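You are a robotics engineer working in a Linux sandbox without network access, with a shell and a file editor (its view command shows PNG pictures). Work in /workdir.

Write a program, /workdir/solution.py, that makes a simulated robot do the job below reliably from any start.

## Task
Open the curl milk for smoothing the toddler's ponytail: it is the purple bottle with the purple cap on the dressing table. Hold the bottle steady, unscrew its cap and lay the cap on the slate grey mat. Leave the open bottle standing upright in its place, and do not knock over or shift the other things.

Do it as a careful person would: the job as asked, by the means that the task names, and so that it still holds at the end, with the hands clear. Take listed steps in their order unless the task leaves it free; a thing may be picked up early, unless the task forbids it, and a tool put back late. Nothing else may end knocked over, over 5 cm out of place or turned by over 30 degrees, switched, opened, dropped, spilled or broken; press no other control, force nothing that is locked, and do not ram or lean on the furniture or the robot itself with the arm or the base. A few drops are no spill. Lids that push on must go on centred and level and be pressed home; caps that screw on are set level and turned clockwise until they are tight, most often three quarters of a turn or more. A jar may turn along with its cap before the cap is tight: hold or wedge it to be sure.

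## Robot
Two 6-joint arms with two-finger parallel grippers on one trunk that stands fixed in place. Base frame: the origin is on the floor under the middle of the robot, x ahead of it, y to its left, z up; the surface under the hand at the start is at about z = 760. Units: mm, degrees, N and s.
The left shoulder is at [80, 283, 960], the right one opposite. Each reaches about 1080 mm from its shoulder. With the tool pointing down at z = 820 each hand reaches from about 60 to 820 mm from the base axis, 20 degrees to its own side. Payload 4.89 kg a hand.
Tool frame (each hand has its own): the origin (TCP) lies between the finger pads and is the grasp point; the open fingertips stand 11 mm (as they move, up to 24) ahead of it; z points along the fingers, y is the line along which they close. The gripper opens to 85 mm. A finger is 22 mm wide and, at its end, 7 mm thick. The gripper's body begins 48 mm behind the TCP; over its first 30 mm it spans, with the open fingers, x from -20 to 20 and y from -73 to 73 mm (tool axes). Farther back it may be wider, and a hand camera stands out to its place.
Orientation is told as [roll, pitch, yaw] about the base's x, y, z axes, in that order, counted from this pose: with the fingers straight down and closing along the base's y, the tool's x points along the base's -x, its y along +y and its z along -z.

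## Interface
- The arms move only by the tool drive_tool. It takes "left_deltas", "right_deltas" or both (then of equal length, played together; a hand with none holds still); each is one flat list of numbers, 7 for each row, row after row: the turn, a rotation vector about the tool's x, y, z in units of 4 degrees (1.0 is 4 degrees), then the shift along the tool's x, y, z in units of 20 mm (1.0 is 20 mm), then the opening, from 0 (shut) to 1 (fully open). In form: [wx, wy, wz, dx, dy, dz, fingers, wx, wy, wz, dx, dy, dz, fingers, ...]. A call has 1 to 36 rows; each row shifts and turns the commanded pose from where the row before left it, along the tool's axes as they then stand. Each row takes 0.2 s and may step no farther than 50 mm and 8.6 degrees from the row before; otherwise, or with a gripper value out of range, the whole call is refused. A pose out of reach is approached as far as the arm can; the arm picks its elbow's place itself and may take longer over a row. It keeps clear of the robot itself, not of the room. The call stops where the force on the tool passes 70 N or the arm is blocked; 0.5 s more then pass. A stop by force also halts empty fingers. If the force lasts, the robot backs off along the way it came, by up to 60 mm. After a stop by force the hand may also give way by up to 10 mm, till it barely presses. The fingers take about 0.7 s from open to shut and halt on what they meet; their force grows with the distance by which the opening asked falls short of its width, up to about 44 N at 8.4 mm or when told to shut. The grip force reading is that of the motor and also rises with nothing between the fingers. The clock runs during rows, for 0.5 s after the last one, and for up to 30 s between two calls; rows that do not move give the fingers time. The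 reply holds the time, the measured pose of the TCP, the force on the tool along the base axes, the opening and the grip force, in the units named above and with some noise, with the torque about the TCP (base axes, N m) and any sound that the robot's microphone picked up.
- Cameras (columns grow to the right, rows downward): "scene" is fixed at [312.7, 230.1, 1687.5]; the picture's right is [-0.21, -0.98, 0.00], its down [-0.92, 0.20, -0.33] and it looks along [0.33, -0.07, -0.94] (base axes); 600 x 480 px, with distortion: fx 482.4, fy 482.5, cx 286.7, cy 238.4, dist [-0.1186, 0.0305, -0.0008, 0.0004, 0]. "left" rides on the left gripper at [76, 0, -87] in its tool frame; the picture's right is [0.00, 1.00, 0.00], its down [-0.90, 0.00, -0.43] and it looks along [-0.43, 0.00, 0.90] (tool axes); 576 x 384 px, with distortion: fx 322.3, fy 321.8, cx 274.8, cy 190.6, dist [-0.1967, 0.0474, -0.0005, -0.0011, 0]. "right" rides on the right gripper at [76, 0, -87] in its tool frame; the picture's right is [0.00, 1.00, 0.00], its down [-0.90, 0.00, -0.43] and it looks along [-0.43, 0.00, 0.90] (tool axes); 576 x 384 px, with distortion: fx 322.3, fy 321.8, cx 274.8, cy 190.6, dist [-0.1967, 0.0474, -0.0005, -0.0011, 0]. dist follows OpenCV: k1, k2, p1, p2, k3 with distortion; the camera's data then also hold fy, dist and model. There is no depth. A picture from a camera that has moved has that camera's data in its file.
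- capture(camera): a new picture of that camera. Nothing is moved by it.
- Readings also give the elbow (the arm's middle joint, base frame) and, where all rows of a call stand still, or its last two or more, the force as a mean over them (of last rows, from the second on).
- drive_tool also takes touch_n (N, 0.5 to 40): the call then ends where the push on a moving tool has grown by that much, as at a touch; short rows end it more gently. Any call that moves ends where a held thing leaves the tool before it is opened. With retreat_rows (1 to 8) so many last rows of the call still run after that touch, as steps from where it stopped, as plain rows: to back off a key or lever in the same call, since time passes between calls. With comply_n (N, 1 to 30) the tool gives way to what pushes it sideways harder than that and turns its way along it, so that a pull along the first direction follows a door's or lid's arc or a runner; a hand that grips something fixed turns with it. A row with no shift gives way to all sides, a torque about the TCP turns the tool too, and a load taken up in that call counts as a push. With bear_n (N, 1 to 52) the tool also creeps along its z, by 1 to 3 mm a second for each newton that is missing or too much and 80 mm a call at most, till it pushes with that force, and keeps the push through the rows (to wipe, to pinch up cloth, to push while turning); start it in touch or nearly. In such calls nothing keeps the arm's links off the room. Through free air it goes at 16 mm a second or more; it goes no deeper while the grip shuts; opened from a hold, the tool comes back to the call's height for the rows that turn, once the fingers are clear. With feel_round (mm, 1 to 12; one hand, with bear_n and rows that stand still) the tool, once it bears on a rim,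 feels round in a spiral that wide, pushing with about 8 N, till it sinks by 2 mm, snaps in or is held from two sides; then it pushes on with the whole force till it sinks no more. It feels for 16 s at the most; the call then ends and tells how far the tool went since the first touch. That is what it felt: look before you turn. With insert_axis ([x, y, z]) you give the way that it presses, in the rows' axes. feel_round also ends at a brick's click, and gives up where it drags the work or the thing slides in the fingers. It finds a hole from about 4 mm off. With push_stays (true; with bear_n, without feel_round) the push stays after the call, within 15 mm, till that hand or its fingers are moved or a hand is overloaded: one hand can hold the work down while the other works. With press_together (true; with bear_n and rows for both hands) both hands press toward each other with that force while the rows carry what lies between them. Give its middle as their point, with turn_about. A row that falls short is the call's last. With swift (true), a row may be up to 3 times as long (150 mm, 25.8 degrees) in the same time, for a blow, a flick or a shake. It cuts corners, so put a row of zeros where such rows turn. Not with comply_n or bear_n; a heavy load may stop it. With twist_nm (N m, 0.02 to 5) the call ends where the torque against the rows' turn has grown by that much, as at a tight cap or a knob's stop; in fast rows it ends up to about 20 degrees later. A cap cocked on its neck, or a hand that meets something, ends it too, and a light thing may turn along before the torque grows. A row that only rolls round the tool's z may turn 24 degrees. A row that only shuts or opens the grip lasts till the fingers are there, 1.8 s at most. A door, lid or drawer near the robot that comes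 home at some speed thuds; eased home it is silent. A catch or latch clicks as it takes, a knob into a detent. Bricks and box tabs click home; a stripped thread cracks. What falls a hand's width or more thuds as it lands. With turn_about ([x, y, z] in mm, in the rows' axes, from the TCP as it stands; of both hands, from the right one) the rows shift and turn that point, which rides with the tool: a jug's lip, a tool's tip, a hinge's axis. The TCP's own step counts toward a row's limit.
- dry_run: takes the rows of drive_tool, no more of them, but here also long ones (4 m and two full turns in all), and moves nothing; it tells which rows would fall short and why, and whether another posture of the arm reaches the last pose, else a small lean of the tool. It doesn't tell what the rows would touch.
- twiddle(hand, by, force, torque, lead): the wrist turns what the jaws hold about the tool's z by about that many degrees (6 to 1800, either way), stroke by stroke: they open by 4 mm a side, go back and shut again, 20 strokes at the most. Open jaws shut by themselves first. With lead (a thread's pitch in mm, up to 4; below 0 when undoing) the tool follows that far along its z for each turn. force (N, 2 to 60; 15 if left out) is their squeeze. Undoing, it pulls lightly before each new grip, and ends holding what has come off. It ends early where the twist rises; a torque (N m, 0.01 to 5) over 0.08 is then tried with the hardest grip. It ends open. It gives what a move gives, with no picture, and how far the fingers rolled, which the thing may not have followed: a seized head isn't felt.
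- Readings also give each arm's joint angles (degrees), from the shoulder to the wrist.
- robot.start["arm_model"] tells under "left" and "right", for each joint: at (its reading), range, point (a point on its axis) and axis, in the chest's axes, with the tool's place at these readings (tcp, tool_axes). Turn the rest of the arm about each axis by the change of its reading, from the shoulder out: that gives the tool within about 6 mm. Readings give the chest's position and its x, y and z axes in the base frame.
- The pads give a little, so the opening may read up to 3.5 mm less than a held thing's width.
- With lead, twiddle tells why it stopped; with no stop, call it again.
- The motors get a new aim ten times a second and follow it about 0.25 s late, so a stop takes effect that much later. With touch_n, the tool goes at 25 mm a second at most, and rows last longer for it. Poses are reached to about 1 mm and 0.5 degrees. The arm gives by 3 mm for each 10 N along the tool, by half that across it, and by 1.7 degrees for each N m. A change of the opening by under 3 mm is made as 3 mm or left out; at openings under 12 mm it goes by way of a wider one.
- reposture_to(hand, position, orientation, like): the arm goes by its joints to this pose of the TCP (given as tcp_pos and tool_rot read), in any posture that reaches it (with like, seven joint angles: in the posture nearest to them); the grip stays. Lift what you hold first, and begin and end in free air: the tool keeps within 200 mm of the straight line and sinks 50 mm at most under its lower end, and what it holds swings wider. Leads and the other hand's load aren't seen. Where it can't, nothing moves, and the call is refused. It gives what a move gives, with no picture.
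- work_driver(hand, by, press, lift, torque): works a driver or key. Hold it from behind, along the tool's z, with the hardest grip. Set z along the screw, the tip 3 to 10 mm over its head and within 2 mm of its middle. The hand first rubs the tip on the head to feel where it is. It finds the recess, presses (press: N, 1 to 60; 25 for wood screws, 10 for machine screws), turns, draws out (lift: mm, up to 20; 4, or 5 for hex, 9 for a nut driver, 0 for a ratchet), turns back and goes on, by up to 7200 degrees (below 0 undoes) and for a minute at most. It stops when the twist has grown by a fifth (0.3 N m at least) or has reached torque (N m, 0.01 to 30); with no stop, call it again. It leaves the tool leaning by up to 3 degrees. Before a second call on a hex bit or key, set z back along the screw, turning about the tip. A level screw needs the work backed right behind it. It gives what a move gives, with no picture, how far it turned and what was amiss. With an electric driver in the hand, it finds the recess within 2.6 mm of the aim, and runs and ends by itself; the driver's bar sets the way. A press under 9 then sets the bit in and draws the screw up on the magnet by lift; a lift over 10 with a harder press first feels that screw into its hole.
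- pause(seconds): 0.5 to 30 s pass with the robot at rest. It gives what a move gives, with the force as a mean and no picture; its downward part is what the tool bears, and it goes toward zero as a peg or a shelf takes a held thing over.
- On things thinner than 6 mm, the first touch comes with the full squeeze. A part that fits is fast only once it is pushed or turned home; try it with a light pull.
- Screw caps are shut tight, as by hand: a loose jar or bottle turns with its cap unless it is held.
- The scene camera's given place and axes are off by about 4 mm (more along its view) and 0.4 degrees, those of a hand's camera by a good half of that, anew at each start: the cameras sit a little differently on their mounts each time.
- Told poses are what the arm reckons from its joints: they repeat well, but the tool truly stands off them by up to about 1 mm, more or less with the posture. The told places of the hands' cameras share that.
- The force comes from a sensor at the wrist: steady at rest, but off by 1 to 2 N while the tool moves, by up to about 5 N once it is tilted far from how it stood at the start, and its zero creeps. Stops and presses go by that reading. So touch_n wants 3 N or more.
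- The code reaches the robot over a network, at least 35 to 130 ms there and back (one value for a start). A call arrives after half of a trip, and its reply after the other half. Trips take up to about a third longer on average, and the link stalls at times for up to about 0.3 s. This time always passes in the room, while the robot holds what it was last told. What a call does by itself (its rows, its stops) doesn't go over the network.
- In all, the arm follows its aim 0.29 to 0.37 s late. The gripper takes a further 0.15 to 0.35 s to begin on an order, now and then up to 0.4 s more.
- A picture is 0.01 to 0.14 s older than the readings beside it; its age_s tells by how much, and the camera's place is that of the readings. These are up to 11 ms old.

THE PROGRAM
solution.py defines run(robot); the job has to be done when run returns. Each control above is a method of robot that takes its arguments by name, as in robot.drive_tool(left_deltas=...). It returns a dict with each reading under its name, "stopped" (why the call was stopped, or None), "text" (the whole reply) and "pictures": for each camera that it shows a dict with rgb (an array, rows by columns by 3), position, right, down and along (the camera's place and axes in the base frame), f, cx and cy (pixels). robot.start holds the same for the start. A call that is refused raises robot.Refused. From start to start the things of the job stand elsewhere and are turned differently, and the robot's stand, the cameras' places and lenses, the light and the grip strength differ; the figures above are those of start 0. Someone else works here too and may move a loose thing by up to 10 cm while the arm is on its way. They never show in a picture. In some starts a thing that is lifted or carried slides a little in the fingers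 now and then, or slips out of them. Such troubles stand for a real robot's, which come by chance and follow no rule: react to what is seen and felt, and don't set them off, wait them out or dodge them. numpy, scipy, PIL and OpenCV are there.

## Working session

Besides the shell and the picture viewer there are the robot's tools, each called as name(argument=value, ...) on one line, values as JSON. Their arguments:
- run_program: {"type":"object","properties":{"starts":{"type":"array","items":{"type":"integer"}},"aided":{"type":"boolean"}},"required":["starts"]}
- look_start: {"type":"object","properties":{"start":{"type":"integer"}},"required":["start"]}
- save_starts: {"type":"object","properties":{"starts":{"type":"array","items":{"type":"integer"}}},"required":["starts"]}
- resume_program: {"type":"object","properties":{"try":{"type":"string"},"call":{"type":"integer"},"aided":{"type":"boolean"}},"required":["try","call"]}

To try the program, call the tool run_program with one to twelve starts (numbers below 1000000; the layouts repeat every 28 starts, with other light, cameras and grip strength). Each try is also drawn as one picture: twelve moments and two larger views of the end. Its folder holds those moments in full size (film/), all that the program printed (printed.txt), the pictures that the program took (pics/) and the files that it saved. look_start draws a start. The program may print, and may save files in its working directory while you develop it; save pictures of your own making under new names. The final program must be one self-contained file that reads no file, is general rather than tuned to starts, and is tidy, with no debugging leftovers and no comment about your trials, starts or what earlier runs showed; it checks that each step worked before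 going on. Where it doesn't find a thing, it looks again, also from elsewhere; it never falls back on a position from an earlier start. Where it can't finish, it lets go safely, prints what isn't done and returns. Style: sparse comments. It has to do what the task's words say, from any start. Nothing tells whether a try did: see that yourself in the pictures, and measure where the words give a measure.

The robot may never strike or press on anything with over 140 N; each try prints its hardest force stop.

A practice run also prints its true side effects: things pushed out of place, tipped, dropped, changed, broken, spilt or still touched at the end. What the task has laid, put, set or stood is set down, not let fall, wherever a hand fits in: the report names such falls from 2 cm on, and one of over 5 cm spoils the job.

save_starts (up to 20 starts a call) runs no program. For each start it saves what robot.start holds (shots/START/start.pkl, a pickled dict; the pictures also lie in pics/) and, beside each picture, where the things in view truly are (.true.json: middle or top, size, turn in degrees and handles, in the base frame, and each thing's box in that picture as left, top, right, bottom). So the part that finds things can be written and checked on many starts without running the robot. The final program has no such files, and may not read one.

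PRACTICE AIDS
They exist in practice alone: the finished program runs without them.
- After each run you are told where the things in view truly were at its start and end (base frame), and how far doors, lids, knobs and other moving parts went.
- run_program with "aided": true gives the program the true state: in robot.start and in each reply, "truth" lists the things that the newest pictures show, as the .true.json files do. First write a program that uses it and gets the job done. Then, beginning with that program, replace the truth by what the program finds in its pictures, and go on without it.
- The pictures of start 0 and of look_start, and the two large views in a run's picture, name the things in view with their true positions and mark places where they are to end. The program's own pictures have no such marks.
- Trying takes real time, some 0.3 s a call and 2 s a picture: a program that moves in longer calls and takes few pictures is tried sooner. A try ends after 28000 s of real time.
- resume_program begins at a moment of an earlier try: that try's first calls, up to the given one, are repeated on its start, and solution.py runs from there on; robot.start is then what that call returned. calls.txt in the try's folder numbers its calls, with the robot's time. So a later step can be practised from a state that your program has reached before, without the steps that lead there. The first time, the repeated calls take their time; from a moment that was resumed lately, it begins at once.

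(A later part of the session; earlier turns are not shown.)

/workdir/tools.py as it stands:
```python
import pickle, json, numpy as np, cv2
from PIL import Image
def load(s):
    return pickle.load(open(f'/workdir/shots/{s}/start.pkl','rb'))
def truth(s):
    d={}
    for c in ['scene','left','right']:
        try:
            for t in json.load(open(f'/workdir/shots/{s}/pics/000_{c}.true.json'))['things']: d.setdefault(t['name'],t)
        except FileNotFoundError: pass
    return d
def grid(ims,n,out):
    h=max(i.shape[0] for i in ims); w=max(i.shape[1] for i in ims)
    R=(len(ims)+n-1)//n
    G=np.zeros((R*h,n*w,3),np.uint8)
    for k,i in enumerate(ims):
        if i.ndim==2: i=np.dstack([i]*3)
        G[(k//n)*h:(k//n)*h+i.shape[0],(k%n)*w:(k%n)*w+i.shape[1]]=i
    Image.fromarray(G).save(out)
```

```bash
cd /workdir; cat > solution.py <<'E'
import numpy as np
from scipy.spatial.transform import Rotation as Rot
np.set_printoptions(suppress=True,precision=1,linewidth=200)
DOWN=np.diag([-1.,1.,-1.])
def side(az,pitch):
    a,b=np.radians([az,pitch])
    z=np.array([np.cos(a)*np.cos(b),np.sin(a)*np.cos(b),-np.sin(b)])
    x=np.array([np.cos(a)*np.sin(b),np.sin(a)*np.sin(b),np.cos(b)])
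    return np.c_[x,np.cross(z,x),z]
def down(yaw): return Rot.from_euler('z',yaw,degrees=True).as_matrix()@DOWN
class B:
    def __init__(s,robot):
        s.r=robot; s.s=robot.start; s.g={'left':1.,'right':1.}
    def pose(s,h):
        return np.array(s.s[h+'_tcp_pos']),Rot.from_euler('xyz',s.s[h+'_tool_rot'],degrees=True).as_matrix()@DOWN
    def show(s,tag):
        r=s.s
        print(tag,'t',r['clock'],r['stopped'])
        for h in ('left','right'): print('    ',h,*[r[h+k] for k in ('_tcp_pos','_tool_rot','_force','_ft_torque','_grip_width','_grip_force','_joint angles')])
    def move(s,h,p=None,R=None,g=None,step=35,turn=7,**kw):
        p0,R0=s.pose(h)
        p=p0 if p is None else np.array(p,float); R=R0 if R is None else R
        if g is not None: s.g[h]=g
        w=Rot.from_matrix(R0.T@R).as_rotvec()
        n=int(max(1,np.ceil(np.linalg.norm(p-p0)/step),np.ceil(np.degrees(np.linalg.norm(w))/turn)))
        rows=[]
        for i in range(n):
            Ri=R0@Rot.from_rotvec(w*i/n).as_matrix()
            rows.append([*np.degrees(w/n)/4,*(Ri.T@(p-p0)/n/20),s.g[h]])
        for i in range(0,n,36):
            s.s=s.r.drive_tool(**{h+'_deltas':[float(v) for r in rows[i:i+36] for v in r]},**kw)
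        s.show(f'move {h} {p} err {s.pose(h)[0]-p} pics {list(s.s["pictures"])}')
    def cap(s,c): return s.r.capture(camera=c)
def run(robot):
    b=B(robot)
    def find(r):
        t=r['truth']
        if isinstance(t,dict): t=t['things']
        return {x['name']:x for x in t}
    T=find(robot.start)
    bot=np.array(T['purple curl milk bottle']['centre']); mat=np.array(T['slate grey heat mat']['top'])
    hold,top,sg=('left','right',1) if bot[1]>0 else ('right','left',-1)
    b.move('left',[450,330,1150],down(0)); b.move('right',[450,-330,1150],down(0))
    print(b.s['text'])
    print(b.cap('scene')['text'])
    for h,k in (('left',1),('right',-1)):
        for x,y in [(400,300),(400,210),(400,120),(490,120),(490,210),(490,300),(580,300),(580,210),(580,120),(670,120),(670,210),(670,300)]:
            b.move(h,[x,y*k,1130],down(0)); r=b.cap(h)
            print(find(r).get('purple curl milk bottle',{}).get('centre'))
        b.move(h,[450,330*k,1150],down(0))
    bot=np.array(find(b.cap('scene'))['purple curl milk bottle']['centre']); print(bot)
    R=side(-sg*88,22); G=np.array([*bot[:2],835])
    pre=G-R[:,2]*90
    b.move(hold,[*pre[:2],1100],R); b.cap('scene')
    b.move(hold,pre,R); b.cap(hold)
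    bot=np.array(find(b.cap('scene'))['purple curl milk bottle']['centre']); print(bot)
    G=np.array([*bot[:2],835]);pre=G-R[:,2]*90
    b.move(hold,pre,R)
    b.move(hold,G,R,step=10,touch_n=5); b.cap(hold)
    b.move(hold,G,R,g=0); b.cap(hold); b.cap('scene')
    b.move(top,[*bot[:2],1100],down(0)); b.cap(top)
    b.move(top,[*bot[:2],990],down(0),g=.6); b.cap(top)
    b.move(top,[*bot[:2],940],down(0),step=10,touch_n=5); b.cap(top); b.cap('scene')
    for i in range(2):
        b.s=robot.twiddle(hand=top,by=-1080,force=40,lead=-3,torque=2); print(b.s['text']); b.cap(top)
        if b.s[top+'_grip_force']>5: break
    b.move(top,[*bot[:2],1100],g=0,step=15); b.cap(top); b.cap('scene')
    S=mat+[-55,25,0]
    b.move(top,[*S[:2],1100],down(-35)); b.cap(top)
    b.move(top,[*S[:2],810],down(-35)); b.cap(top); b.cap('scene')
    b.move(top,[*S[:2],770],down(-35),step=2,touch_n=4)
    b.move(top,g=.6); b.cap(top)
    b.move(top,[*S[:2],1100]); b.cap(top)
    b.move(hold,g=1); b.move(hold,pre,R,step=15); b.cap(hold); b.move(hold,[*pre[:2],1100],R); b.cap('scene')
E
```

```text
(no output)
```

run_program(starts=[2,0], aided=true)

```text
start 2: the program crashed; ended at 0 s after 0 calls; force stops 0; side effects: none; picture: runs/004_start2/film.png
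truly, at the start (base frame, mm): purple curl milk bottle middle [651.0, -179.0, 849.0], turned 57.0 degrees; slate grey heat mat top [474.0, 106.0, 765.0], turned -45.0 degrees; hair dryer switch middle [453.0, 8.0, 957.0], slid to -0.0 (shut 0.0, open 24.0); black bottle cap middle [667.0, 11.0, 917.0], turned -80.0 degrees; dark red hair dryer middle [443.0, -1.0, 932.0], turned 55.0 degrees; purple bottle cap middle [651.0, -179.0, 931.0], turned 57.0 degrees; silver bangle middle [539.0, 127.0, 767.0], turned -45.0 degrees; black hair slide middle [499.0, 120.0, 767.0], turned 50.0 degrees; brown bottle cap middle [671.0, -70.0, 953.0], turned -15.0 degrees; slate grey heat mat middle [513.0, 135.0, 762.0], turned -45.0 degrees; rose hair slide middle [540.0, 83.0, 767.0], turned 3.0 degrees; dark olive lotion bottle middle [667.0, 11.0, 844.0], turned -80.0 degrees; white bottle cap middle [813.0, 106.0, 913.0], turned -45.0 degrees; black bottle cap middle [748.0, -4.0, 889.0], turned 105.0 degrees; pine green shampoo bottle middle [671.0, -70.0, 861.0], turned -15.0 degrees; hair dryer plug middle [749.0, 326.0, 808.0], turned -45.0 degrees
truly, at the end (base frame, mm): purple curl milk bottle middle [651.0, -179.0, 849.0], turned 57.0 degrees; slate grey heat mat top [474.0, 106.0, 765.0], turned -45.0 degrees; hair dryer switch middle [453.0, 8.0, 957.0], slid to -0.0 (shut 0.0, open 24.0); black bottle cap middle [667.0, 11.0, 917.0], turned -80.0 degrees; dark red hair dryer middle [443.0, -1.0, 932.0], turned 55.0 degrees; purple bottle cap middle [651.0, -179.0, 931.0], turned 57.0 degrees; silver bangle middle [539.0, 127.0, 767.0], turned -45.0 degrees; black hair slide middle [499.0, 120.0, 767.0], turned 50.0 degrees; brown bottle cap middle [671.0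, -70.0, 953.0], turned -15.0 degrees; slate grey heat mat middle [513.0, 135.0, 762.0], turned -45.0 degrees; rose hair slide middle [540.0, 83.0, 767.0], turned 3.0 degrees; dark olive lotion bottle middle [667.0, 11.0, 844.0], turned -80.0 degrees; white bottle cap middle [813.0, 106.0, 913.0], turned -45.0 degrees; black bottle cap middle [748.0, -4.0, 889.0], turned 105.0 degrees; pine green shampoo bottle middle [671.0, -70.0, 861.0], turned -15.0 degrees; hair dryer plug middle [749.0, 326.0, 808.0], turned -45.0 degrees
truly, parts that move: hair dryer switch slides from 0 (shut) to 24 (open) mm: -0 at the start, -0 to -0 on the way, -0 at the end
Traceback (most recent call last):
  File "solution.py", line 41, in run
    bot=np.array(T['purple curl milk bottle']['centre']); mat=np.array(T['slate grey heat mat']['top'])
                                                                       ~~~~~~~~~~~~~~~~~~~~~~~~^^^^^^^
KeyError: 'top'

start 0: the program ran to its end; ended at 149 s after 97 calls; force stops 0; side effects: none; picture: runs/004_start0/film.png
truly, at the start (base frame, mm): purple curl milk bottle middle [707.0, 117.0, 849.0], turned -142.0 degrees; slate grey heat mat top [474.0, 106.0, 765.0], turned -45.0 degrees; hair dryer switch middle [453.0, 8.0, 957.0], slid to -0.0 (shut 0.0, open 24.0); dark red hair dryer middle [443.0, -1.0, 932.0], turned 55.0 degrees; hair dryer plug middle [750.0, 325.0, 808.0], turned -45.0 degrees; purple bottle cap middle [707.0, 117.0, 931.0], turned -142.0 degrees; brown bottle cap middle [671.0, -70.0, 953.0], turned -15.0 degrees; black bottle cap middle [667.0, 11.0, 917.0], turned -80.0 degrees; white bottle cap middle [813.0, 106.0, 913.0], turned -45.0 degrees; hair dryer cord middle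 [810.0, 242.0, 782.0]; spiral dryer stand middle [416.0, -37.0, 839.0], turned -45.0 degrees; pine green shampoo bottle middle [671.0, -70.0, 861.0], turned -15.0 degrees; yellow jar lid middle [554.0, -64.0, 791.0], turned -15.0 degrees; spray can button middle [752.0, -87.0, 908.0], slid to -0.0 (shut 0.0, open 3.0); yellow rinse bottle middle [813.0, 106.0, 839.0], turned -45.0 degrees; yellow-lidded pomade jar middle [554.0, -64.0, 777.0], turned -15.0 degrees
truly, at the end (base frame, mm): purple curl milk bottle middle [708.0, 117.0, 849.0], turned -141.0 degrees; slate grey heat mat top [474.0, 106.0, 765.0], turned -45.0 degrees; yellow rinse bottle middle [813.0, 106.0, 839.0], turned -45.0 degrees; dark olive lotion bottle middle [667.0, 11.0, 844.0], turned -80.0 degrees; white bottle cap middle [813.0, 106.0, 913.0], turned -45.0 degrees; dark red serum bottle middle [748.0, -4.0, 829.0], turned 105.0 degrees; purple bottle cap middle [501.0, 234.0, 775.0], turned -63.0 degrees; black bottle cap middle [748.0, -4.0, 889.0], turned 105.0 degrees; black bottle cap middle [667.0, 11.0, 917.0], turned -80.0 degrees; hair dryer cord middle [810.0, 242.0, 782.0]; grey setting lotion bottle middle [793.0, -23.0, 839.0], turned -115.0 degrees; black bottle cap middle [732.0, -49.0, 819.0], turned -15.0 degrees; slate grey heat mat middle [513.0, 135.0, 762.0], turned -45.0 degrees; silver bangle middle [539.0, 127.0, 767.0], turned -45.0 degrees; small dark oil bottle middle [732.0, -49.0, 792.0], turned -15.0 degrees; rose hair slide tongue middle [543.0, 83.0, 766.0], turned to -0.0 degrees (shut 0.0, open 45.0)
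truly, parts that move: hair dryer switch slides from 0 (shut) to 24 (open) mm: -0 at the start, -0 to -0 on the way, -0 at the end; spray can button slides from 0 (shut) to 3 (open) mm: -0 at the start, -0 to -0 on the way, -0 at the end; tablet power button slides from 0 (shut) to 1 (open) mm: -0 at the start, -0 to -0 on the way, -0 at the end; black hair slide tongue turns from 0 (shut) to 45 (open) degrees: -0 at the start, -0 to -0 on the way, -0 at the end; rose hair slide tongue turns from 0 (shut) to 45 (open) degrees: -0 at the start, -0 to -0 on the way, -0 at the end
131. 810.] err [226.9  -9.9 277.1] pics [] t 98.8 None
     left [707.2, 116.6, 835.2] [0.6, 68.0, 92.2] [2.6, 3.9, -1.2] [-0.36, 0.13, -0.25] 49.2 38.9 [-5.0, 45.5, 0.0, 98.6, 135.7, 22.2, 81.2]
     right [645.9, 121.1, 1087.1] [-0.1, 0.0, -151.8] [0.2, -0.2, -0.1] [0.03, 0.02, 0.01] 31.5 43.6 [33.0, 44.9, 0.0, 35.1, 80.0, 89.9, -175.2]
move right [419. 131. 770.] err [ 93.9 100.1 148. ] pics [] t 142.8 None
     left [707.2, 116.5, 835.2] [0.5, 68.0, 92.1] [3.4, 4.3, -0.8] [-0.35, 0.15, -0.26] 49.2 38.3 [-4.9, 45.5, 0.0, 98.6, 135.8, 22.2, 81.2]
     right [512.9, 231.1, 918.0] [13.0, -5.7, -135.2] [-0.3, 0.6, 0.9] [-0.06, -0.05, -0.01] 31.2 43.8 [49.3, 51.0, 0.0, 48.2, 92.5, 102.5, -175.4]
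move right [512.9 231.1 918. ] err [0. 0. 0.] pics [] t 144.2 None
     left [707.2, 116.5, 835.2] [0.5, 68.0, 92.1] [3.2, 3.8, -1.2] [-0.42, 0.18, -0.3] 49.2 39.4 [-4.9, 45.5, 0.0, 98.6, 135.8, 22.2, 81.2]
     right [512.9, 231.1, 918.0] [13.0, -5.7, -135.2] [-0.6, 0.8, 1.1] [-0.08, -0.09, 0.01] 50.7 0.1 [49.3, 51.0, 0.0, 48.2, 92.5, 102.5, -175.4]
move right [ 419.  131. 1100.] err [  93.9  100.1 -182. ] pics [] t 145.3 None
     left [707.2, 116.5, 835.2] [0.5, 68.0, 92.1] [2.9, 3.9, -0.8] [-0.37, 0.16, -0.24] 49.2 38.7 [-4.9, 45.5, 0.0, 98.6, 135.8, 22.2, 81.2]
     right [512.9, 231.1, 918.0] [13.0, -5.7, -135.2] [-0.9, 0.5, 1.3] [-0.03, -0.12, 0.02] 50.7 0.0 [49.3, 51.0, 0.0, 48.2, 92.5, 102.5, -175.4]
move left [707.2 116.5 835.2] err [0. 0. 0.] pics [] t 146.8 None
     left [707.2, 116.5, 835.2] [0.5, 68.0, 92.1] [3.4, 4.0, -0.6] [-0.3, 0.19, -0.32] 85.1 0.0 [-4.9, 45.5, 0.0, 98.6, 135.8, 22.2, 81.2]
     right [512.9, 231.1, 918.0] [13.0, -5.7, -135.2] [-0.7, 0.8, 1.4] [-0.06, -0.1, 0.01] 50.7 0.2 [49.3, 51.0, 0.0, 48.2, 92.5, 102.5, -175.4]
move left [704.1 200.4 868.7] err [  2.7 -73.9 -29. ] pics [] t 147.9 None
     left [706.8, 126.5, 839.7] [0.5, 68.0, 92.1] [3.3, 3.2, -1.3] [-0.39, 0.13, -0.31] 85.1 0.0 [-5.9, 44.5, 0.0, 98.8, 132.8, 22.4, 78.8]
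     right [513.0, 231.0, 918.0] [13.0, -5.7, -135.2] [-0.7, 0.5, 1.3] [-0.03, -0.09, 0.01] 50.7 0.1 [49.3, 51.0, 0.0, 48.2, 92.5, 102.5, -175.4]
move left [ 704.1  200.4 1100. ] err [   2.7  -74.  -260.4] pics [] t 149.1 None
     left [706.8, 126.4, 839.6] [0.5, 68.0, 92.1] [3.3, 3.4, -1.0] [-0.35, 0.13, -0.31] 85.1 0.1 [-5.9, 44.5, 0.0, 98.8, 132.8, 22.4, 78.8]
     right [513.0, 231.0, 918.0] [13.0, -5.7, -135.2] [-0.7, 0.4, 1.0] [-0.03, -0.11, 0.01] 50.7 0.1 [49.3, 51.0, 0.0, 48.2, 92.5, 102.5, -175.4]
```

```bash
cd /workdir; ls runs/004_start0 runs/004_start0/pics | head -120 | tr '\n' ' '; head -45 runs/004_start0/printed.txt; tail -n 125 runs/004_start0/printed.txt | head -105 | cut -c1-260
```

```text
runs/004_start0: calls.txt film film.png pics printed.txt solution.py  runs/004_start0/pics: 000_left.json 000_left.png 000_right.json 000_right.png 000_scene.json 000_scene.png 003_scene.json 003_scene.png 005_left.json 005_left.png 007_left.json 007_left.png 009_left.json 009_left.png 012_left.json 012_left.png 014_left.json 014_left.png 016_left.json 016_left.png 018_left.json 018_left.png 021_left.json 021_left.png 023_left.json 023_left.png 025_left.json 025_left.png 027_left.json 027_left.png 030_left.json 030_left.png 033_right.json 033_right.png 035_right.json 035_right.png 038_right.json 038_right.png 040_right.json 040_right.png 042_right.json 042_right.png 045_right.json 045_right.png 047_right.json 047_right.png 049_right.json 049_right.png 051_right.json 051_right.png 054_right.json 054_right.png 056_right.json 056_right.png 058_right.json 058_right.png 061_scene.json 061_scene.png 063_scene.json 063_scene.png 065_left.json 065_left.png 066_scene.json 066_scene.png 070_left.json 070_left.png 072_left.json 072_left.png 073_scene.json 073_scene.png 075_right.json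 075_right.png 078_right.json 078_right.png 080_right.json 080_right.png 081_scene.json 081_scene.png 084_right.json 084_right.png 086_right.json 086_right.png 087_scene.json 087_scene.png 089_right.json 089_right.png 091_right.json 091_right.png 092_scene.json 092_scene.png 105_right.json 105_right.png 107_right.json 107_right.png 111_left.json 111_left.png 113_scene.json 113_scene.png move left [ 450.  330. 1150.] err [-0.3  0.3 -0.5] pics [] t 2.1 None
     left [449.7, 330.3, 1149.5] [0.1, 0.0, 0.0] [1.0, 0.1, -0.1] [0.02, 0.15, 0.0] 85.1 0.0 [-6.5, -15.6, 0.0, 102.4, 86.7, 90.1, -6.5]
     right [462.6, -104.4, 1167.8] [0.0, 0.0, 0.0] [-0.2, -0.5, -0.1] [0.09, -0.04, -0.01] 85.1 0.2 [22.9, 0.3, 0.0, 86.0, 86.3, 90.0, 22.9]
move right [ 450. -330. 1150.] err [-0.6 -0.2  0.2] pics [] t 4.3 None
     left [450.2, 330.2, 1149.7] [0.1, 0.1, 0.0] [0.3, -0.3, 0.0] [0.07, 0.05, 0.0] 85.1 0.0 [-6.5, -15.5, 0.0, 102.2, 86.6, 90.1, -6.6]
     right [449.4, -330.2, 1150.2] [0.2, 0.0, 0.0] [0.2, 0.2, -0.3] [-0.03, 0.03, 0.01] 85.1 0.0 [-6.7, -15.7, 0.0, 102.3, 86.6, 89.8, -6.7]
clock: 4.3
left_tcp_pos: [450.2, 330.2, 1149.7]
left_tool_rot: [0.1, 0.1, 0.0]
left_force: [0.3, -0.3, 0.0]
left_ft_torque: [0.07, 0.05, 0.0]
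left_grip_width: 85.1
left_grip_force: 0.0
left_joint angles: [-6.5, -15.5, 0.0, 102.2, 86.6, 90.1, -6.6]
left_elbow: [-52.0, 400.1, 1369.9]
right_tcp_pos: [449.4, -330.2, 1150.2]
right_tool_rot: [0.2, 0.0, 0.0]
right_force: [0.2, 0.2, -0.3]
right_ft_torque: [-0.03, 0.03, 0.01]
right_grip_width: 85.1
right_grip_force: 0.0
right_joint angles: [-6.7, -15.7, 0.0, 102.3, 86.6, 89.8, -6.7]
right_elbow: [-53.0, -399.8, 1369.2]
right joints allow a turn about the tool's z of: [180.0, -160.0]
chest position: [-0.0, -0.1, 959.9]
chest axes: [[1.0, -0.0001, 0.0], [0.0001, 1.0, 0.0], [0.0, 0.0, 1.0]]
taken
move left [ 400.  300. 1130.] err [0.  0.5 0.2] pics [] t 5.6 None
     left [400.0, 300.5, 1130.2] [0.2, 0.0, 0.0] [0.0, 0.2, -0.1] [-0.04, 0.0, 0.01] 85.1 0.2 [-2.3, -21.6, 0.0, 109.1, 87.5, 90.2, -2.3]
     right [449.8, -329.8, 1150.1] [0.0, 0.0, 0.0] [-0.1, -0.9, 0.1] [0.12, -0.02, 0.01] 85.1 0.0 [-6.5, -15.6, 0.0, 102.2, 86.6, 90.0, -6.6]
[707.0, 117.0, 849.0]
move left [ 400.  210. 1130.] err [-0.2 -0.2  0.7] pics [] t 7.1 None
     left [399.8, 209.8, 1130.7] [-0.1, -0.2, 0.0] [0.1, 0.4, 0.4] [-0.06, 0.03, 0.01] 85.1 0.0 [12.2, -15.9, 0.0, 105.4, 89.7, 90.0, 12.1]
     right [449.5, -329.8, 1150.2] [0.0, 0.0, 0.0] [-0.4, -0.3, -0.3] [0.04, -0.05, 0.01] 85.1 0.1 [-6.5, -15.6, 0.0, 102.2, 86.6, 90.0, -6.6]
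[707.0, 117.0, 849.0]
move left [ 400.  120. 1130.] err [ 0.1 -0.2  0.2] pics [] t 8.6 None
     left [400.1, 119.8, 1130.2] [0.0, 0.2, 0.0] [-0.1, 0.4, 0.0] [-0.02, 0.01, 0.06] 85.1 0.1 [24.2, -7.8, 0.0, 99.1, 91.1, 89.9, 24.3]
     right [449.7, -329.8, 1150.2] [0.0, 0.0, 0.0] [0.0, -0.5, -0.1] [0.07, -0.01, 0.0] 85.1 0.0 [-6.5, -15.6, 0.0, 102.2, 86.6, 90.0, -6.6]
[707.0, 117.0, 849.0]
move left [ 490.  120. 1130.] err [ 0.   0.3 -0.1] pics [] t 10.0 None
     left [490.0, 120.3, 1129.9] [-0.2, 0.0, 0.0] [-0.3, -0.1, 0.1] [0.03, -0.05, 0.01] 85.1 0.0 [20.0, 1.9, 0.0, 90.0, 92.0, 89.8, 20.0]
     right [449.7, -329.9, 1150.2] [0.0, 0.0, 0.0] [0.2, -0.2, -0.7] [0.04, 0.02, 0.02] 85.1 0.1 [-6.5, -15.6, 0.0, 102.3, 86.7, 90.0, -6.6]
[707.0, 117.0, 849.0]
move left [ 490.  210. 1130.] err [ 0.2 -0.2 -0.3] pics [] t 11.5 None
     left [490.2, 209.8, 1129.7] [-0.4, -0.1, 0.0] [-0.1, -0.4, 0.0] [0.08, 0.0, 0.0] 85.1 0.0 [9.6, -4.5, 0.0, 96.3, 92.0, 89.6, 9.6]
     left [450.2, 329.6, 1149.2] [0.4, 0.2, 0.1] [0.5, 0.0, 0.3] [-0.01, 0.06, 0.03] 85.1 0.0 [-6.2, -15.4, 0.0, 102.2, 86.7, 90.4, -6.1]
     right [400.1, -300.2, 1130.2] [-0.1, -0.1, 0.0] [0.4, -0.1, -0.3] [0.04, 0.06, 0.01] 85.1 0.0 [-2.4, -21.7, 0.0, 109.2, 87.5, 90.1, -2.4]
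[707.0, 117.0, 849.0]
move right [ 400. -210. 1130.] err [-0.3  0.7  0.8] pics [] t 27.0 None
     left [450.0, 329.7, 1149.3] [0.4, 0.1, 0.1] [0.4, 0.0, 0.1] [0.01, 0.06, 0.02] 85.1 0.0 [-6.2, -15.4, 0.0, 102.3, 86.8, 90.4, -6.1]
     right [399.7, -209.3, 1130.8] [-0.1, 0.0, 0.0] [-0.5, 0.1, -0.6] [0.01, -0.08, 0.01] 85.1 0.2 [12.3, -15.7, 0.0, 105.2, 89.4, 90.1, 12.3]
[707.0, 117.0, 849.0]
move right [ 400. -120. 1130.] err [ 0.3 -0.5 -0.3] pics [] t 28.6 None
     left [450.2, 329.6, 1149.2] [0.4, 0.1, 0.1] [0.2, 0.2, 0.1] [-0.02, 0.03, 0.02] 85.1 0.1 [-6.2, -15.4, 0.0, 102.3, 86.8, 90.5, -6.1]
     right [400.3, -120.5, 1129.7] [-0.1, 0.0, 0.0] [0.2, -0.1, -0.2] [0.01, 0.0, 0.0] 85.1 0.1 [24.2, -7.9, 0.0, 99.2, 91.2, 90.1, 24.2]
[707.0, 117.0, 849.0]
move right [ 490. -120. 1130.] err [0.1 0.1 0.6] pics [] t 30.1 None
     left [450.1, 329.6, 1149.2] [0.4, 0.1, 0.1] [0.1, -0.1, 0.4] [0.01, 0.04, 0.0] 85.1 0.0 [-6.2, -15.4, 0.0, 102.3, 86.8, 90.4, -6.1]
     right [490.1, -119.9, 1130.6] [0.0, 0.2, 0.0] [-0.1, -0.1, -0.9] [0.0, -0.02, 0.0] 85.1 0.1 [20.1, 2.1, 0.0, 89.6, 91.6, 89.9, 20.1]
[707.0, 117.0, 849.0]
move right [ 490. -210. 1130.] err [ 0.2  0.  -0.9] pics [] t 31.6 None
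     left [450.2, 329.5, 1149.2] [0.4, 0.1, 0.1] [0.2, -0.3, 0.4] [0.05, 0.04, 0.0] 85.1 0.0 [-6.2, -15.4, 0.0, 102.3, 86.8, 90.4, -6.1]
     right [490.2, -210.0, 1129.1] [0.4, 0.0, 0.1] [-0.2, 0.6, -0.5] [-0.08, -0.03, 0.0] 85.1 0.1 [9.6, -4.5, 0.0, 96.4, 92.0, 89.6, 9.5]
[707.0, 117.0, 849.0]
move right [ 490. -300. 1130.] err [-0.4 -0.1  0.1] pics [] t 33.3 None
     left [450.2, 329.5, 1149.2] [0.4, 0.1, 0.1] [0.2, -0.4, 0.6] [0.04, 0.03, 0.0] 85.1 0.0 [-6.2, -15.4, 0.0, 102.2, 86.8, 90.4, -6.1]
     right [489.6, -300.1, 1130.1] [0.2, 0.0, 0.1] [-0.1, 1.0, 0.3] [-0.15, -0.01, -0.01] 85.1 0.0 [-2.0, -9.1, 0.0, 100.2, 91.1, 89.8, -2.1]
[707.0, 117.0, 849.0]
move right [ 580. -300. 1130.] err [0.4 0.3 0.5] pics [] t 34.8 None
     left [450.2, 329.7, 1149.2] [0.4, 0.1, 0.1] [0.0, 0.0, 0.2] [0.01, 0.02, 0.0] 85.1 0.0 [-6.2, -15.4, 0.0, 102.3, 86.8, 90.4, -6.1]
     right [580.4, -299.7, 1130.5] [-0.2, 0.1, 0.1] [-0.8, -0.1, 0.0] [0.01, -0.13, 0.0] 85.1 0.1 [-1.4, 3.5, 0.0, 88.2, 91.6, 90.2, -1.5]
[707.0, 117.0, 849.0]
move right [ 580. -210. 1130.] err [ 0.   0.5 -0.3] pics [] t 36.4 None
     left [450.0, 329.9, 1149.2] [0.4, 0.1, 0.1] [0.0, 0.0, -0.1] [0.02, 0.03, 0.02] 85.1 0.1 [-6.2, -15.4, 0.0, 102.3, 86.8, 90.4, -6.1]
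     right [580.0, -209.5, 1129.7] [-0.2, -0.1, -0.4] [-0.2, -0.5, -0.1] [0.08, -0.05, 0.0] 85.1 0.0 [8.3, 7.1, 0.0, 84.4, 91.6, 90.2, 8.7]
[707.0, 117.0, 849.0]
move right [ 580. -120. 1130.] err [-0.4 -0.8  0.4] pics [] t 37.9 None
     left [450.0, 329.8, 1149.3] [0.4, 0.1, 0.1] [-0.4, -0.1, 0.1] [0.01, -0.04, 0.01] 85.1 0.1 [-6.2, -15.4, 0.0, 102.3, 86.7, 90.4, -6.1]
     right [579.6, -120.8, 1130.4] [-0.2, -0.2, 0.0] [0.2, -0.1, -0.5] [0.05, 0.02, -0.01] 85.1 0.0 [17.1, 12.6, 0.0, 77.8, 90.5, 90.2, 17.1]
[707.0, 117.0, 849.0]
move right [ 670. -120. 1130.] err [ 0.2  0.4 -0.3] pics [] t 39.4 None
     left [450.0, 329.8, 1149.3] [0.4, 0.1, 0.1] [0.0, -0.2, 0.3] [0.02, 0.02, 0.01] 85.1 0.1 [-6.2, -15.4, 0.0, 102.3, 86.8, 90.4, -6.1]
     right [670.2, -119.6, 1129.7] [0.3, 0.1, 0.0] [-0.5, 0.1, 0.1] [-0.01, -0.07, -0.02] 85.1 0.1 [14.7, 24.4, 0.0, 62.0, 86.3, 89.7, 14.7]
[707.0, 117.0, 849.0]
move right [ 670. -210. 1130.] err [ 0.  -0.5 -0.4] pics [] t 40.9 None
     left [450.1, 329.6, 1149.2] [0.4, 0.1, 0.1] [-0.4, 0.1, 0.1] [0.02, -0.03, -0.01] 85.1 0.0 [-6.2, -15.4, 0.0, 102.3, 86.7, 90.4, -6.1]
     right [670.0, -210.5, 1129.6] [0.4, 0.1, 0.0] [0.1, -0.7, -0.8] [0.1, 0.03, 0.0] 85.1 0.0 [6.8, 19.1, 0.0, 69.4, 88.5, 89.6, 6.8]
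[707.0, 117.0, 849.0]
move right [ 670. -300. 1130.] err [-0.1  1.   0.9] pics [] t 42.4 None
     left [450.1, 329.6, 1149.3] [0.4, 0.1, 0.1] [0.1, -0.1, 0.3] [0.01, 0.02, 0.02] 85.1 0.1 [-6.2, -15.4, 0.0, 102.3, 86.7, 90.4, -6.1]
     right [669.9, -299.0, 1130.9] [-0.2, 0.2, 0.0] [0.0, 0.2, 0.0] [-0.02, 0.0, -0.01] 85.1 0.1 [-1.2, 15.8, 0.0, 73.5, 89.2, 90.2, -1.2]
[707.0, 117.0, 849.0]
move right [ 450. -330. 1150.] err [ 0.5 -0.9 -1. ] pics [] t 44.7 None
     left [450.1, 329.3, 1149.0] [0.4, 0.2, 0.1] [0.1, -0.6, -0.1] [0.1, 0.02, -0.01] 85.1 0.0 [-6.2, -15.4, 0.0, 102.3, 86.7, 90.4, -6.1]
     right [450.5, -330.9, 1149.0] [-0.3, -0.4, 0.0] [-0.3, -0.4, 0.0] [0.06, -0.07, 0.0] 85.1 0.1 [-6.4, -15.8, 0.0, 102.7, 87.4, 90.3, -6.4]
[707. 117. 849.]
move left [ 704.1  200.4 1100. ] err [ 0.2 -0.3  1.9] pics [] t 48.7 None
     left [704.3, 200.1, 1101.9] [-0.7, 68.0, 91.3] [2.7, 3.7, -0.5] [-0.27, 0.13, -0.24] 85.1 0.1 [-12.6, 21.9, 0.0, 86.0, 83.5, 24.3, 63.2]
     right [450.3, -330.8, 1149.3] [-0.4, -0.3, 0.0] [0.0, -0.4, 0.3] [0.06, -0.02, 0.0] 85.1 0.0 [-6.4, -15.7, 0.0, 102.6, 87.2, 90.4, -6.4]
move left [704.1 200.4 868.7] err [-0.7 -0.1 -0.4] pics [] t 51.0 None
     left [703.4, 200.3, 868.3] [0.3, 68.1, 92.0] [3.2, 3.4, -0.5] [-0.27, 0.16, -0.3] 85.1 0.0 [-12.6, 39.0, 0.0, 98.6, 112.4, 24.3, 62.8]
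     right [450.3, -330.9, 1149.3] [-0.4, -0.3, 0.0] [0.3, -0.4, 0.2] [0.07, 0.03, 0.0] 85.1 0.0 [-6.4, -15.7, 0.0, 102.6, 87.2, 90.4, -6.4]
[707. 117. 849.]
move left [704.1 200.4 868.7] err [ 0.5 -0.3  0.8] pics [] t 52.3 None
     left [704.6, 200.1, 869.5] [0.4, 68.0, 92.6] [2.7, 3.3, -0.8] [-0.31, 0.15, -0.21] 85.1 0.1 [-12.6, 38.9, 0.0, 98.9, 113.8, 24.2, 64.2]
     right [450.3, -330.8, 1149.2] [-0.4, -0.3, 0.0] [0.4, -0.4, 0.2] [0.08, 0.05, 0.0] 85.1 0.0 [-6.4, -15.7, 0.0, 102.6, 87.2, 90.4, -6.4]
move left [707. 117. 835.] err [-0.7  0.7 -0.5] pics [] t 56.7 None
     left [706.3, 117.7, 834.5] [-0.8, 68.1, 91.5] [2.9, 4.2, -0.8] [-0.34, 0.14, -0.26] 85.1 0.0 [-5.1, 45.6, 0.0, 99.4, 138.3, 22.1, 82.4]
     right [450.3, -330.9, 1149.2] [-0.4, -0.3, 0.0] [0.5, -0.6, 0.0] [0.09, 0.06, 0.01] 85.1 0.1 [-6.4, -15.7, 0.0, 102.6, 87.2, 90.4, -6.4]
move left [707. 117. 835.] err [ 0.4 -0.3  0.2] pics [] t 58.9 None
     left [707.4, 116.7, 835.2] [0.6, 68.0, 92.2] [3.0, 4.6, -0.7] [-0.37, 0.18, -0.31] 49.2 38.7 [-5.0, 45.5, 0.0, 98.6, 135.7, 22.2, 81.2]
     right [450.3, -330.8, 1149.3] [-0.4, -0.3, 0.0] [0.3, -0.4, 0.2] [0.07, 0.03, 0.0] 85.1 0.1 [-6.4, -15.7, 0.0, 102.6, 87.2, 90.4, -6.4]
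move right [ 707.  117. 1100.] err [-5.4 -5.3  1.1] pics [] t 63.1 None
     left [707.3, 116.5, 835.2] [0.5, 68.0, 92.1] [2.7, 3.7, -0.6] [-0.33, 0.19, -0.23] 49.2 39.4 [-4.9, 45.5, 0.0, 98.6, 135.8, 22.2, 81.2]
     right [701.6, 111.7, 1101.1] [0.1, -0.2, 0.0] [0.0, -0.3, -0.1] [0.02, -0.02, 0.02] 85.1 0.0 [30.4, 61.2, 0.0, 1.8, 63.2, 90.0, 30.4]
move right [707. 117. 990.] err [-0.4  0.4  1.2] pics [] t 64.9 None
     left [707.4, 116.6, 835.2] [0.7, 68.0, 92.2] [2.3, 3.6, 0.4] [-0.31, 0.2, -0.34] 49.2 39.0 [-4.9, 45.5, 0.0, 98.6, 135.7, 22.2, 81.2]
     right [706.6, 117.4, 991.2] [0.4, 0.1, 0.0] [0.4, 0.0, 1.1] [0.01, 0.04, 0.0] 51.1 0.0 [30.4, 52.6, 0.0, 35.2, 87.9, 89.6, 30.5]
move right [707. 117. 940.] err [ 0.3  0.6 -0.5] pics [] t 67.8 None
     left [707.4, 116.6, 835.2] [0.6, 68.0, 92.2] [3.1, 4.1, -0.5] [-0.3, 0.17, -0.36] 49.2 38.7 [-4.9, 45.5, 0.0, 98.6, 135.7, 22.2, 81.2]
     right [707.3, 117.6, 939.5] [-0.1, 0.2, 0.0] [0.1, 0.1, -0.1] [-0.01, 0.01, 0.01] 51.1 0.0 [30.5, 53.3, 0.0, 41.4, 94.5, 90.0, 30.5]
clock: 92.5
left_tcp_pos: [707.4, 116.5, 835.2]
left_tool_rot: [0.5, 68.0, 92.1]
left_force: [3.1, 3.8, -0.8]
left_ft_torque: [-0.33, 0.17, -0.27]
left_grip_width: 49.2
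left_grip_force: 38.8
left_joint angles: [-4.9, 45.5, 0.0, 98.6, 135.7, 22.2, 81.2]
left_elbow: [363.1, 439.0, 1257.9]
right_tcp_pos: [707.3, 117.6, 948.7]
right_tool_rot: [-0.1, -0.3, 179.8]
right_force: [-0.1, -0.4, -0.6]
right_ft_torque: [0.06, -0.02, 0.0]
right_grip_width: 31.5
right_grip_force: 44.0
right_joint angles: [30.5, 53.1, 0.0, 40.4, 93.3, 89.8, -149.3]
right_elbow: [349.0, -242.0, 1215.1]
chest position: [-0.0, -0.1, 959.9]
chest axes: [[1.0, 0.0, 0.0], [0.0, 1.0, 0.0], [0.0, 0.0, 1.0]]
fingers rolled: -360.0
strokes: 3
stopped: it has come off its thread and is still held
move right [ 707.  117. 1100.] err [ -0.6  -1.  -13.9] pics [] t 95.6 None
     left [707.4, 116.5, 835.2] [0.6, 68.0, 92.2] [2.8, 3.6, -0.3] [-0.3, 0.13, -0.29] 49.2 38.7 [-4.9, 45.5, 0.0, 98.6, 135.7, 22.2, 81.2]
     right [706.4, 116.0, 1086.1] [-0.1, -0.2, 179.8] [0.2, -0.4, -0.6] [0.06, 0.03, 0.01] 31.5 44.0 [30.4, 62.7, 0.0, 1.1, 63.7, 89.8, -149.4]
move right [ 419.  131. 1100.] err [229.1 -10.6 -10.9] pics [] t 97.7 None
     left [707.2, 116.6, 835.2] [0.5, 68.0, 92.1] [3.3, 4.4, -0.9] [-0.33, 0.15, -0.28] 49.2 39.0 [-4.9, 45.5, 0.0, 98.6, 135.8, 22.2, 81.2]
     right [648.1, 120.4, 1089.1] [-0.1, 0.0, -151.7] [0.6, -0.2, 0.0] [0.05, 0.08, -0.01] 31.5 43.5 [32.9, 45.3, 0.0, 34.1, 79.4, 89.9, -175.4]
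move right [419. 131. 810.] err [226.9  -9.9 277.1] pics [] t 98.8 None
```

View /workdir/runs/004_start0/film.png

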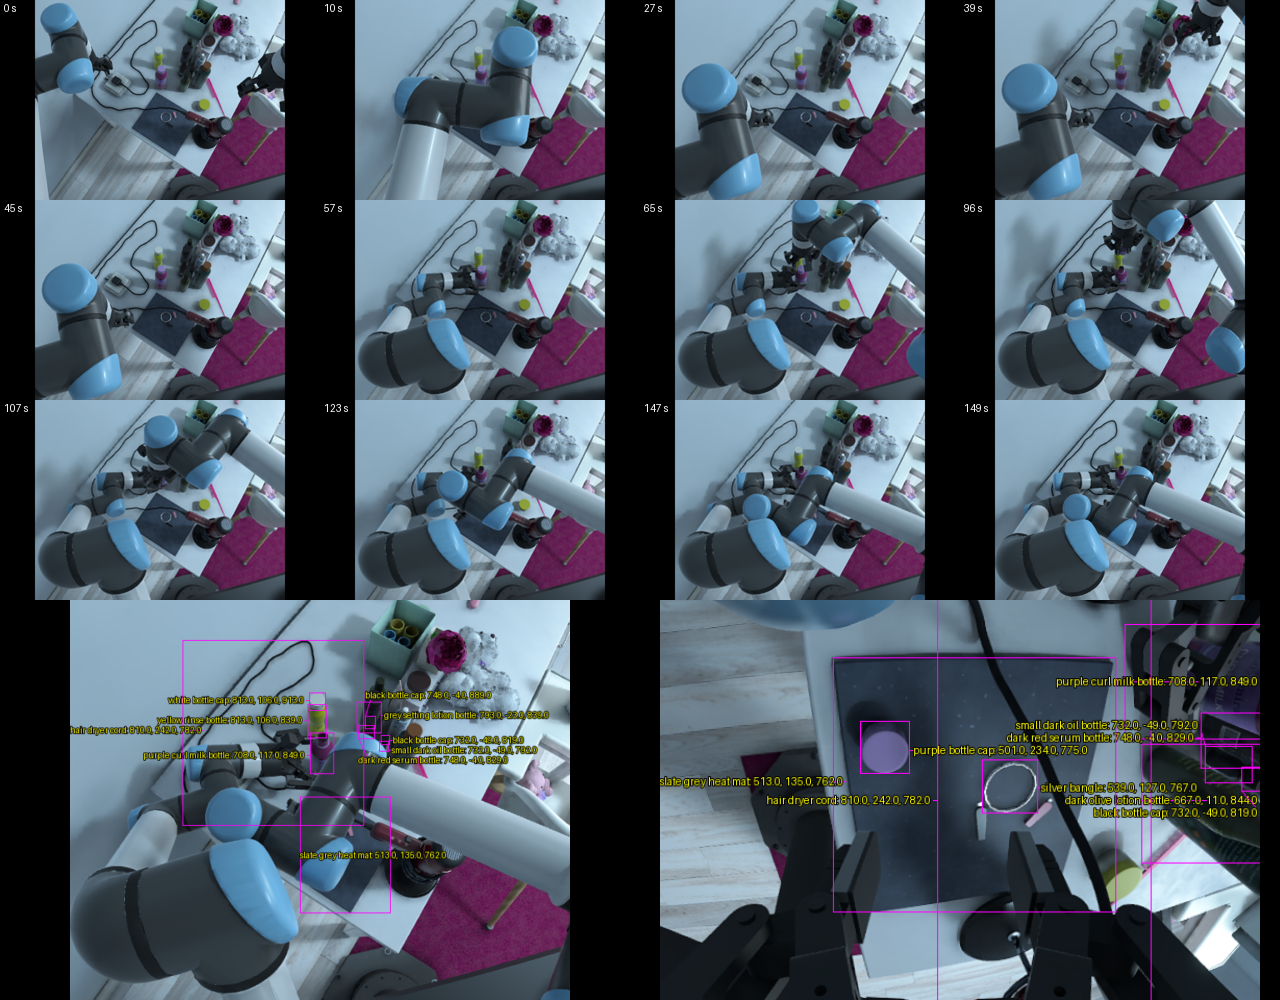

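```bash
cd /workdir; cat >> tools.py <<'E'
def pic(path):
    path=path.replace('.png','').replace('.json','')
    p=json.load(open(path+'.json'))
    p={k:(np.array(v,float) if isinstance(v,list) else v) for k,v in p.items()}
    p['rgb']=np.array(Image.open(path+'.png').convert('RGB'))
    return p
def show(run,names,n=3,out='/workdir/pics/v.png',scale=1):
    ims=[]
    for k in names:
        im=pic(f'/workdir/runs/{run}/pics/{k}')['rgb'].copy()
        cv2.putText(im,k,(5,20),0,.6,(255,255,0),1)
        ims.append(cv2.resize(im,None,fx=scale,fy=scale,interpolation=cv2.INTER_AREA))
    grid(ims,n,out)
E
python3 -c "
from tools import *
show('004_start0','016_left 021_left 027_left 049_right 065_left 072_left 075_right 078_right 080_right 084_right 086_right 089_right'.split())"; cat runs/004_start0/calls.txt | tail -32 | cut -c1-150
```

```text
66 63.1 s drive_tool
67 63.3 s capture
68 64.9 s drive_tool
69 65.0 s capture
70 67.8 s drive_tool
71 68.0 s capture
72 68.1 s capture
73 92.5 s twiddle
74 92.7 s capture
75 95.6 s drive_tool
76 95.7 s capture
77 95.9 s capture
78 97.7 s drive_tool
79 97.8 s capture
80 98.8 s drive_tool
81 98.9 s capture
82 99.0 s capture
83 107.0 s drive_tool
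84 115.0 s drive_tool
85 122.9 s drive_tool
86 130.9 s drive_tool
87 138.8 s drive_tool
88 142.8 s drive_tool
89 144.2 s drive_tool
90 144.3 s capture
91 145.3 s drive_tool
92 145.4 s capture
93 146.8 s drive_tool
94 147.9 s drive_tool
95 148.0 s capture
96 149.1 s drive_tool
97 149.2 s capture
```

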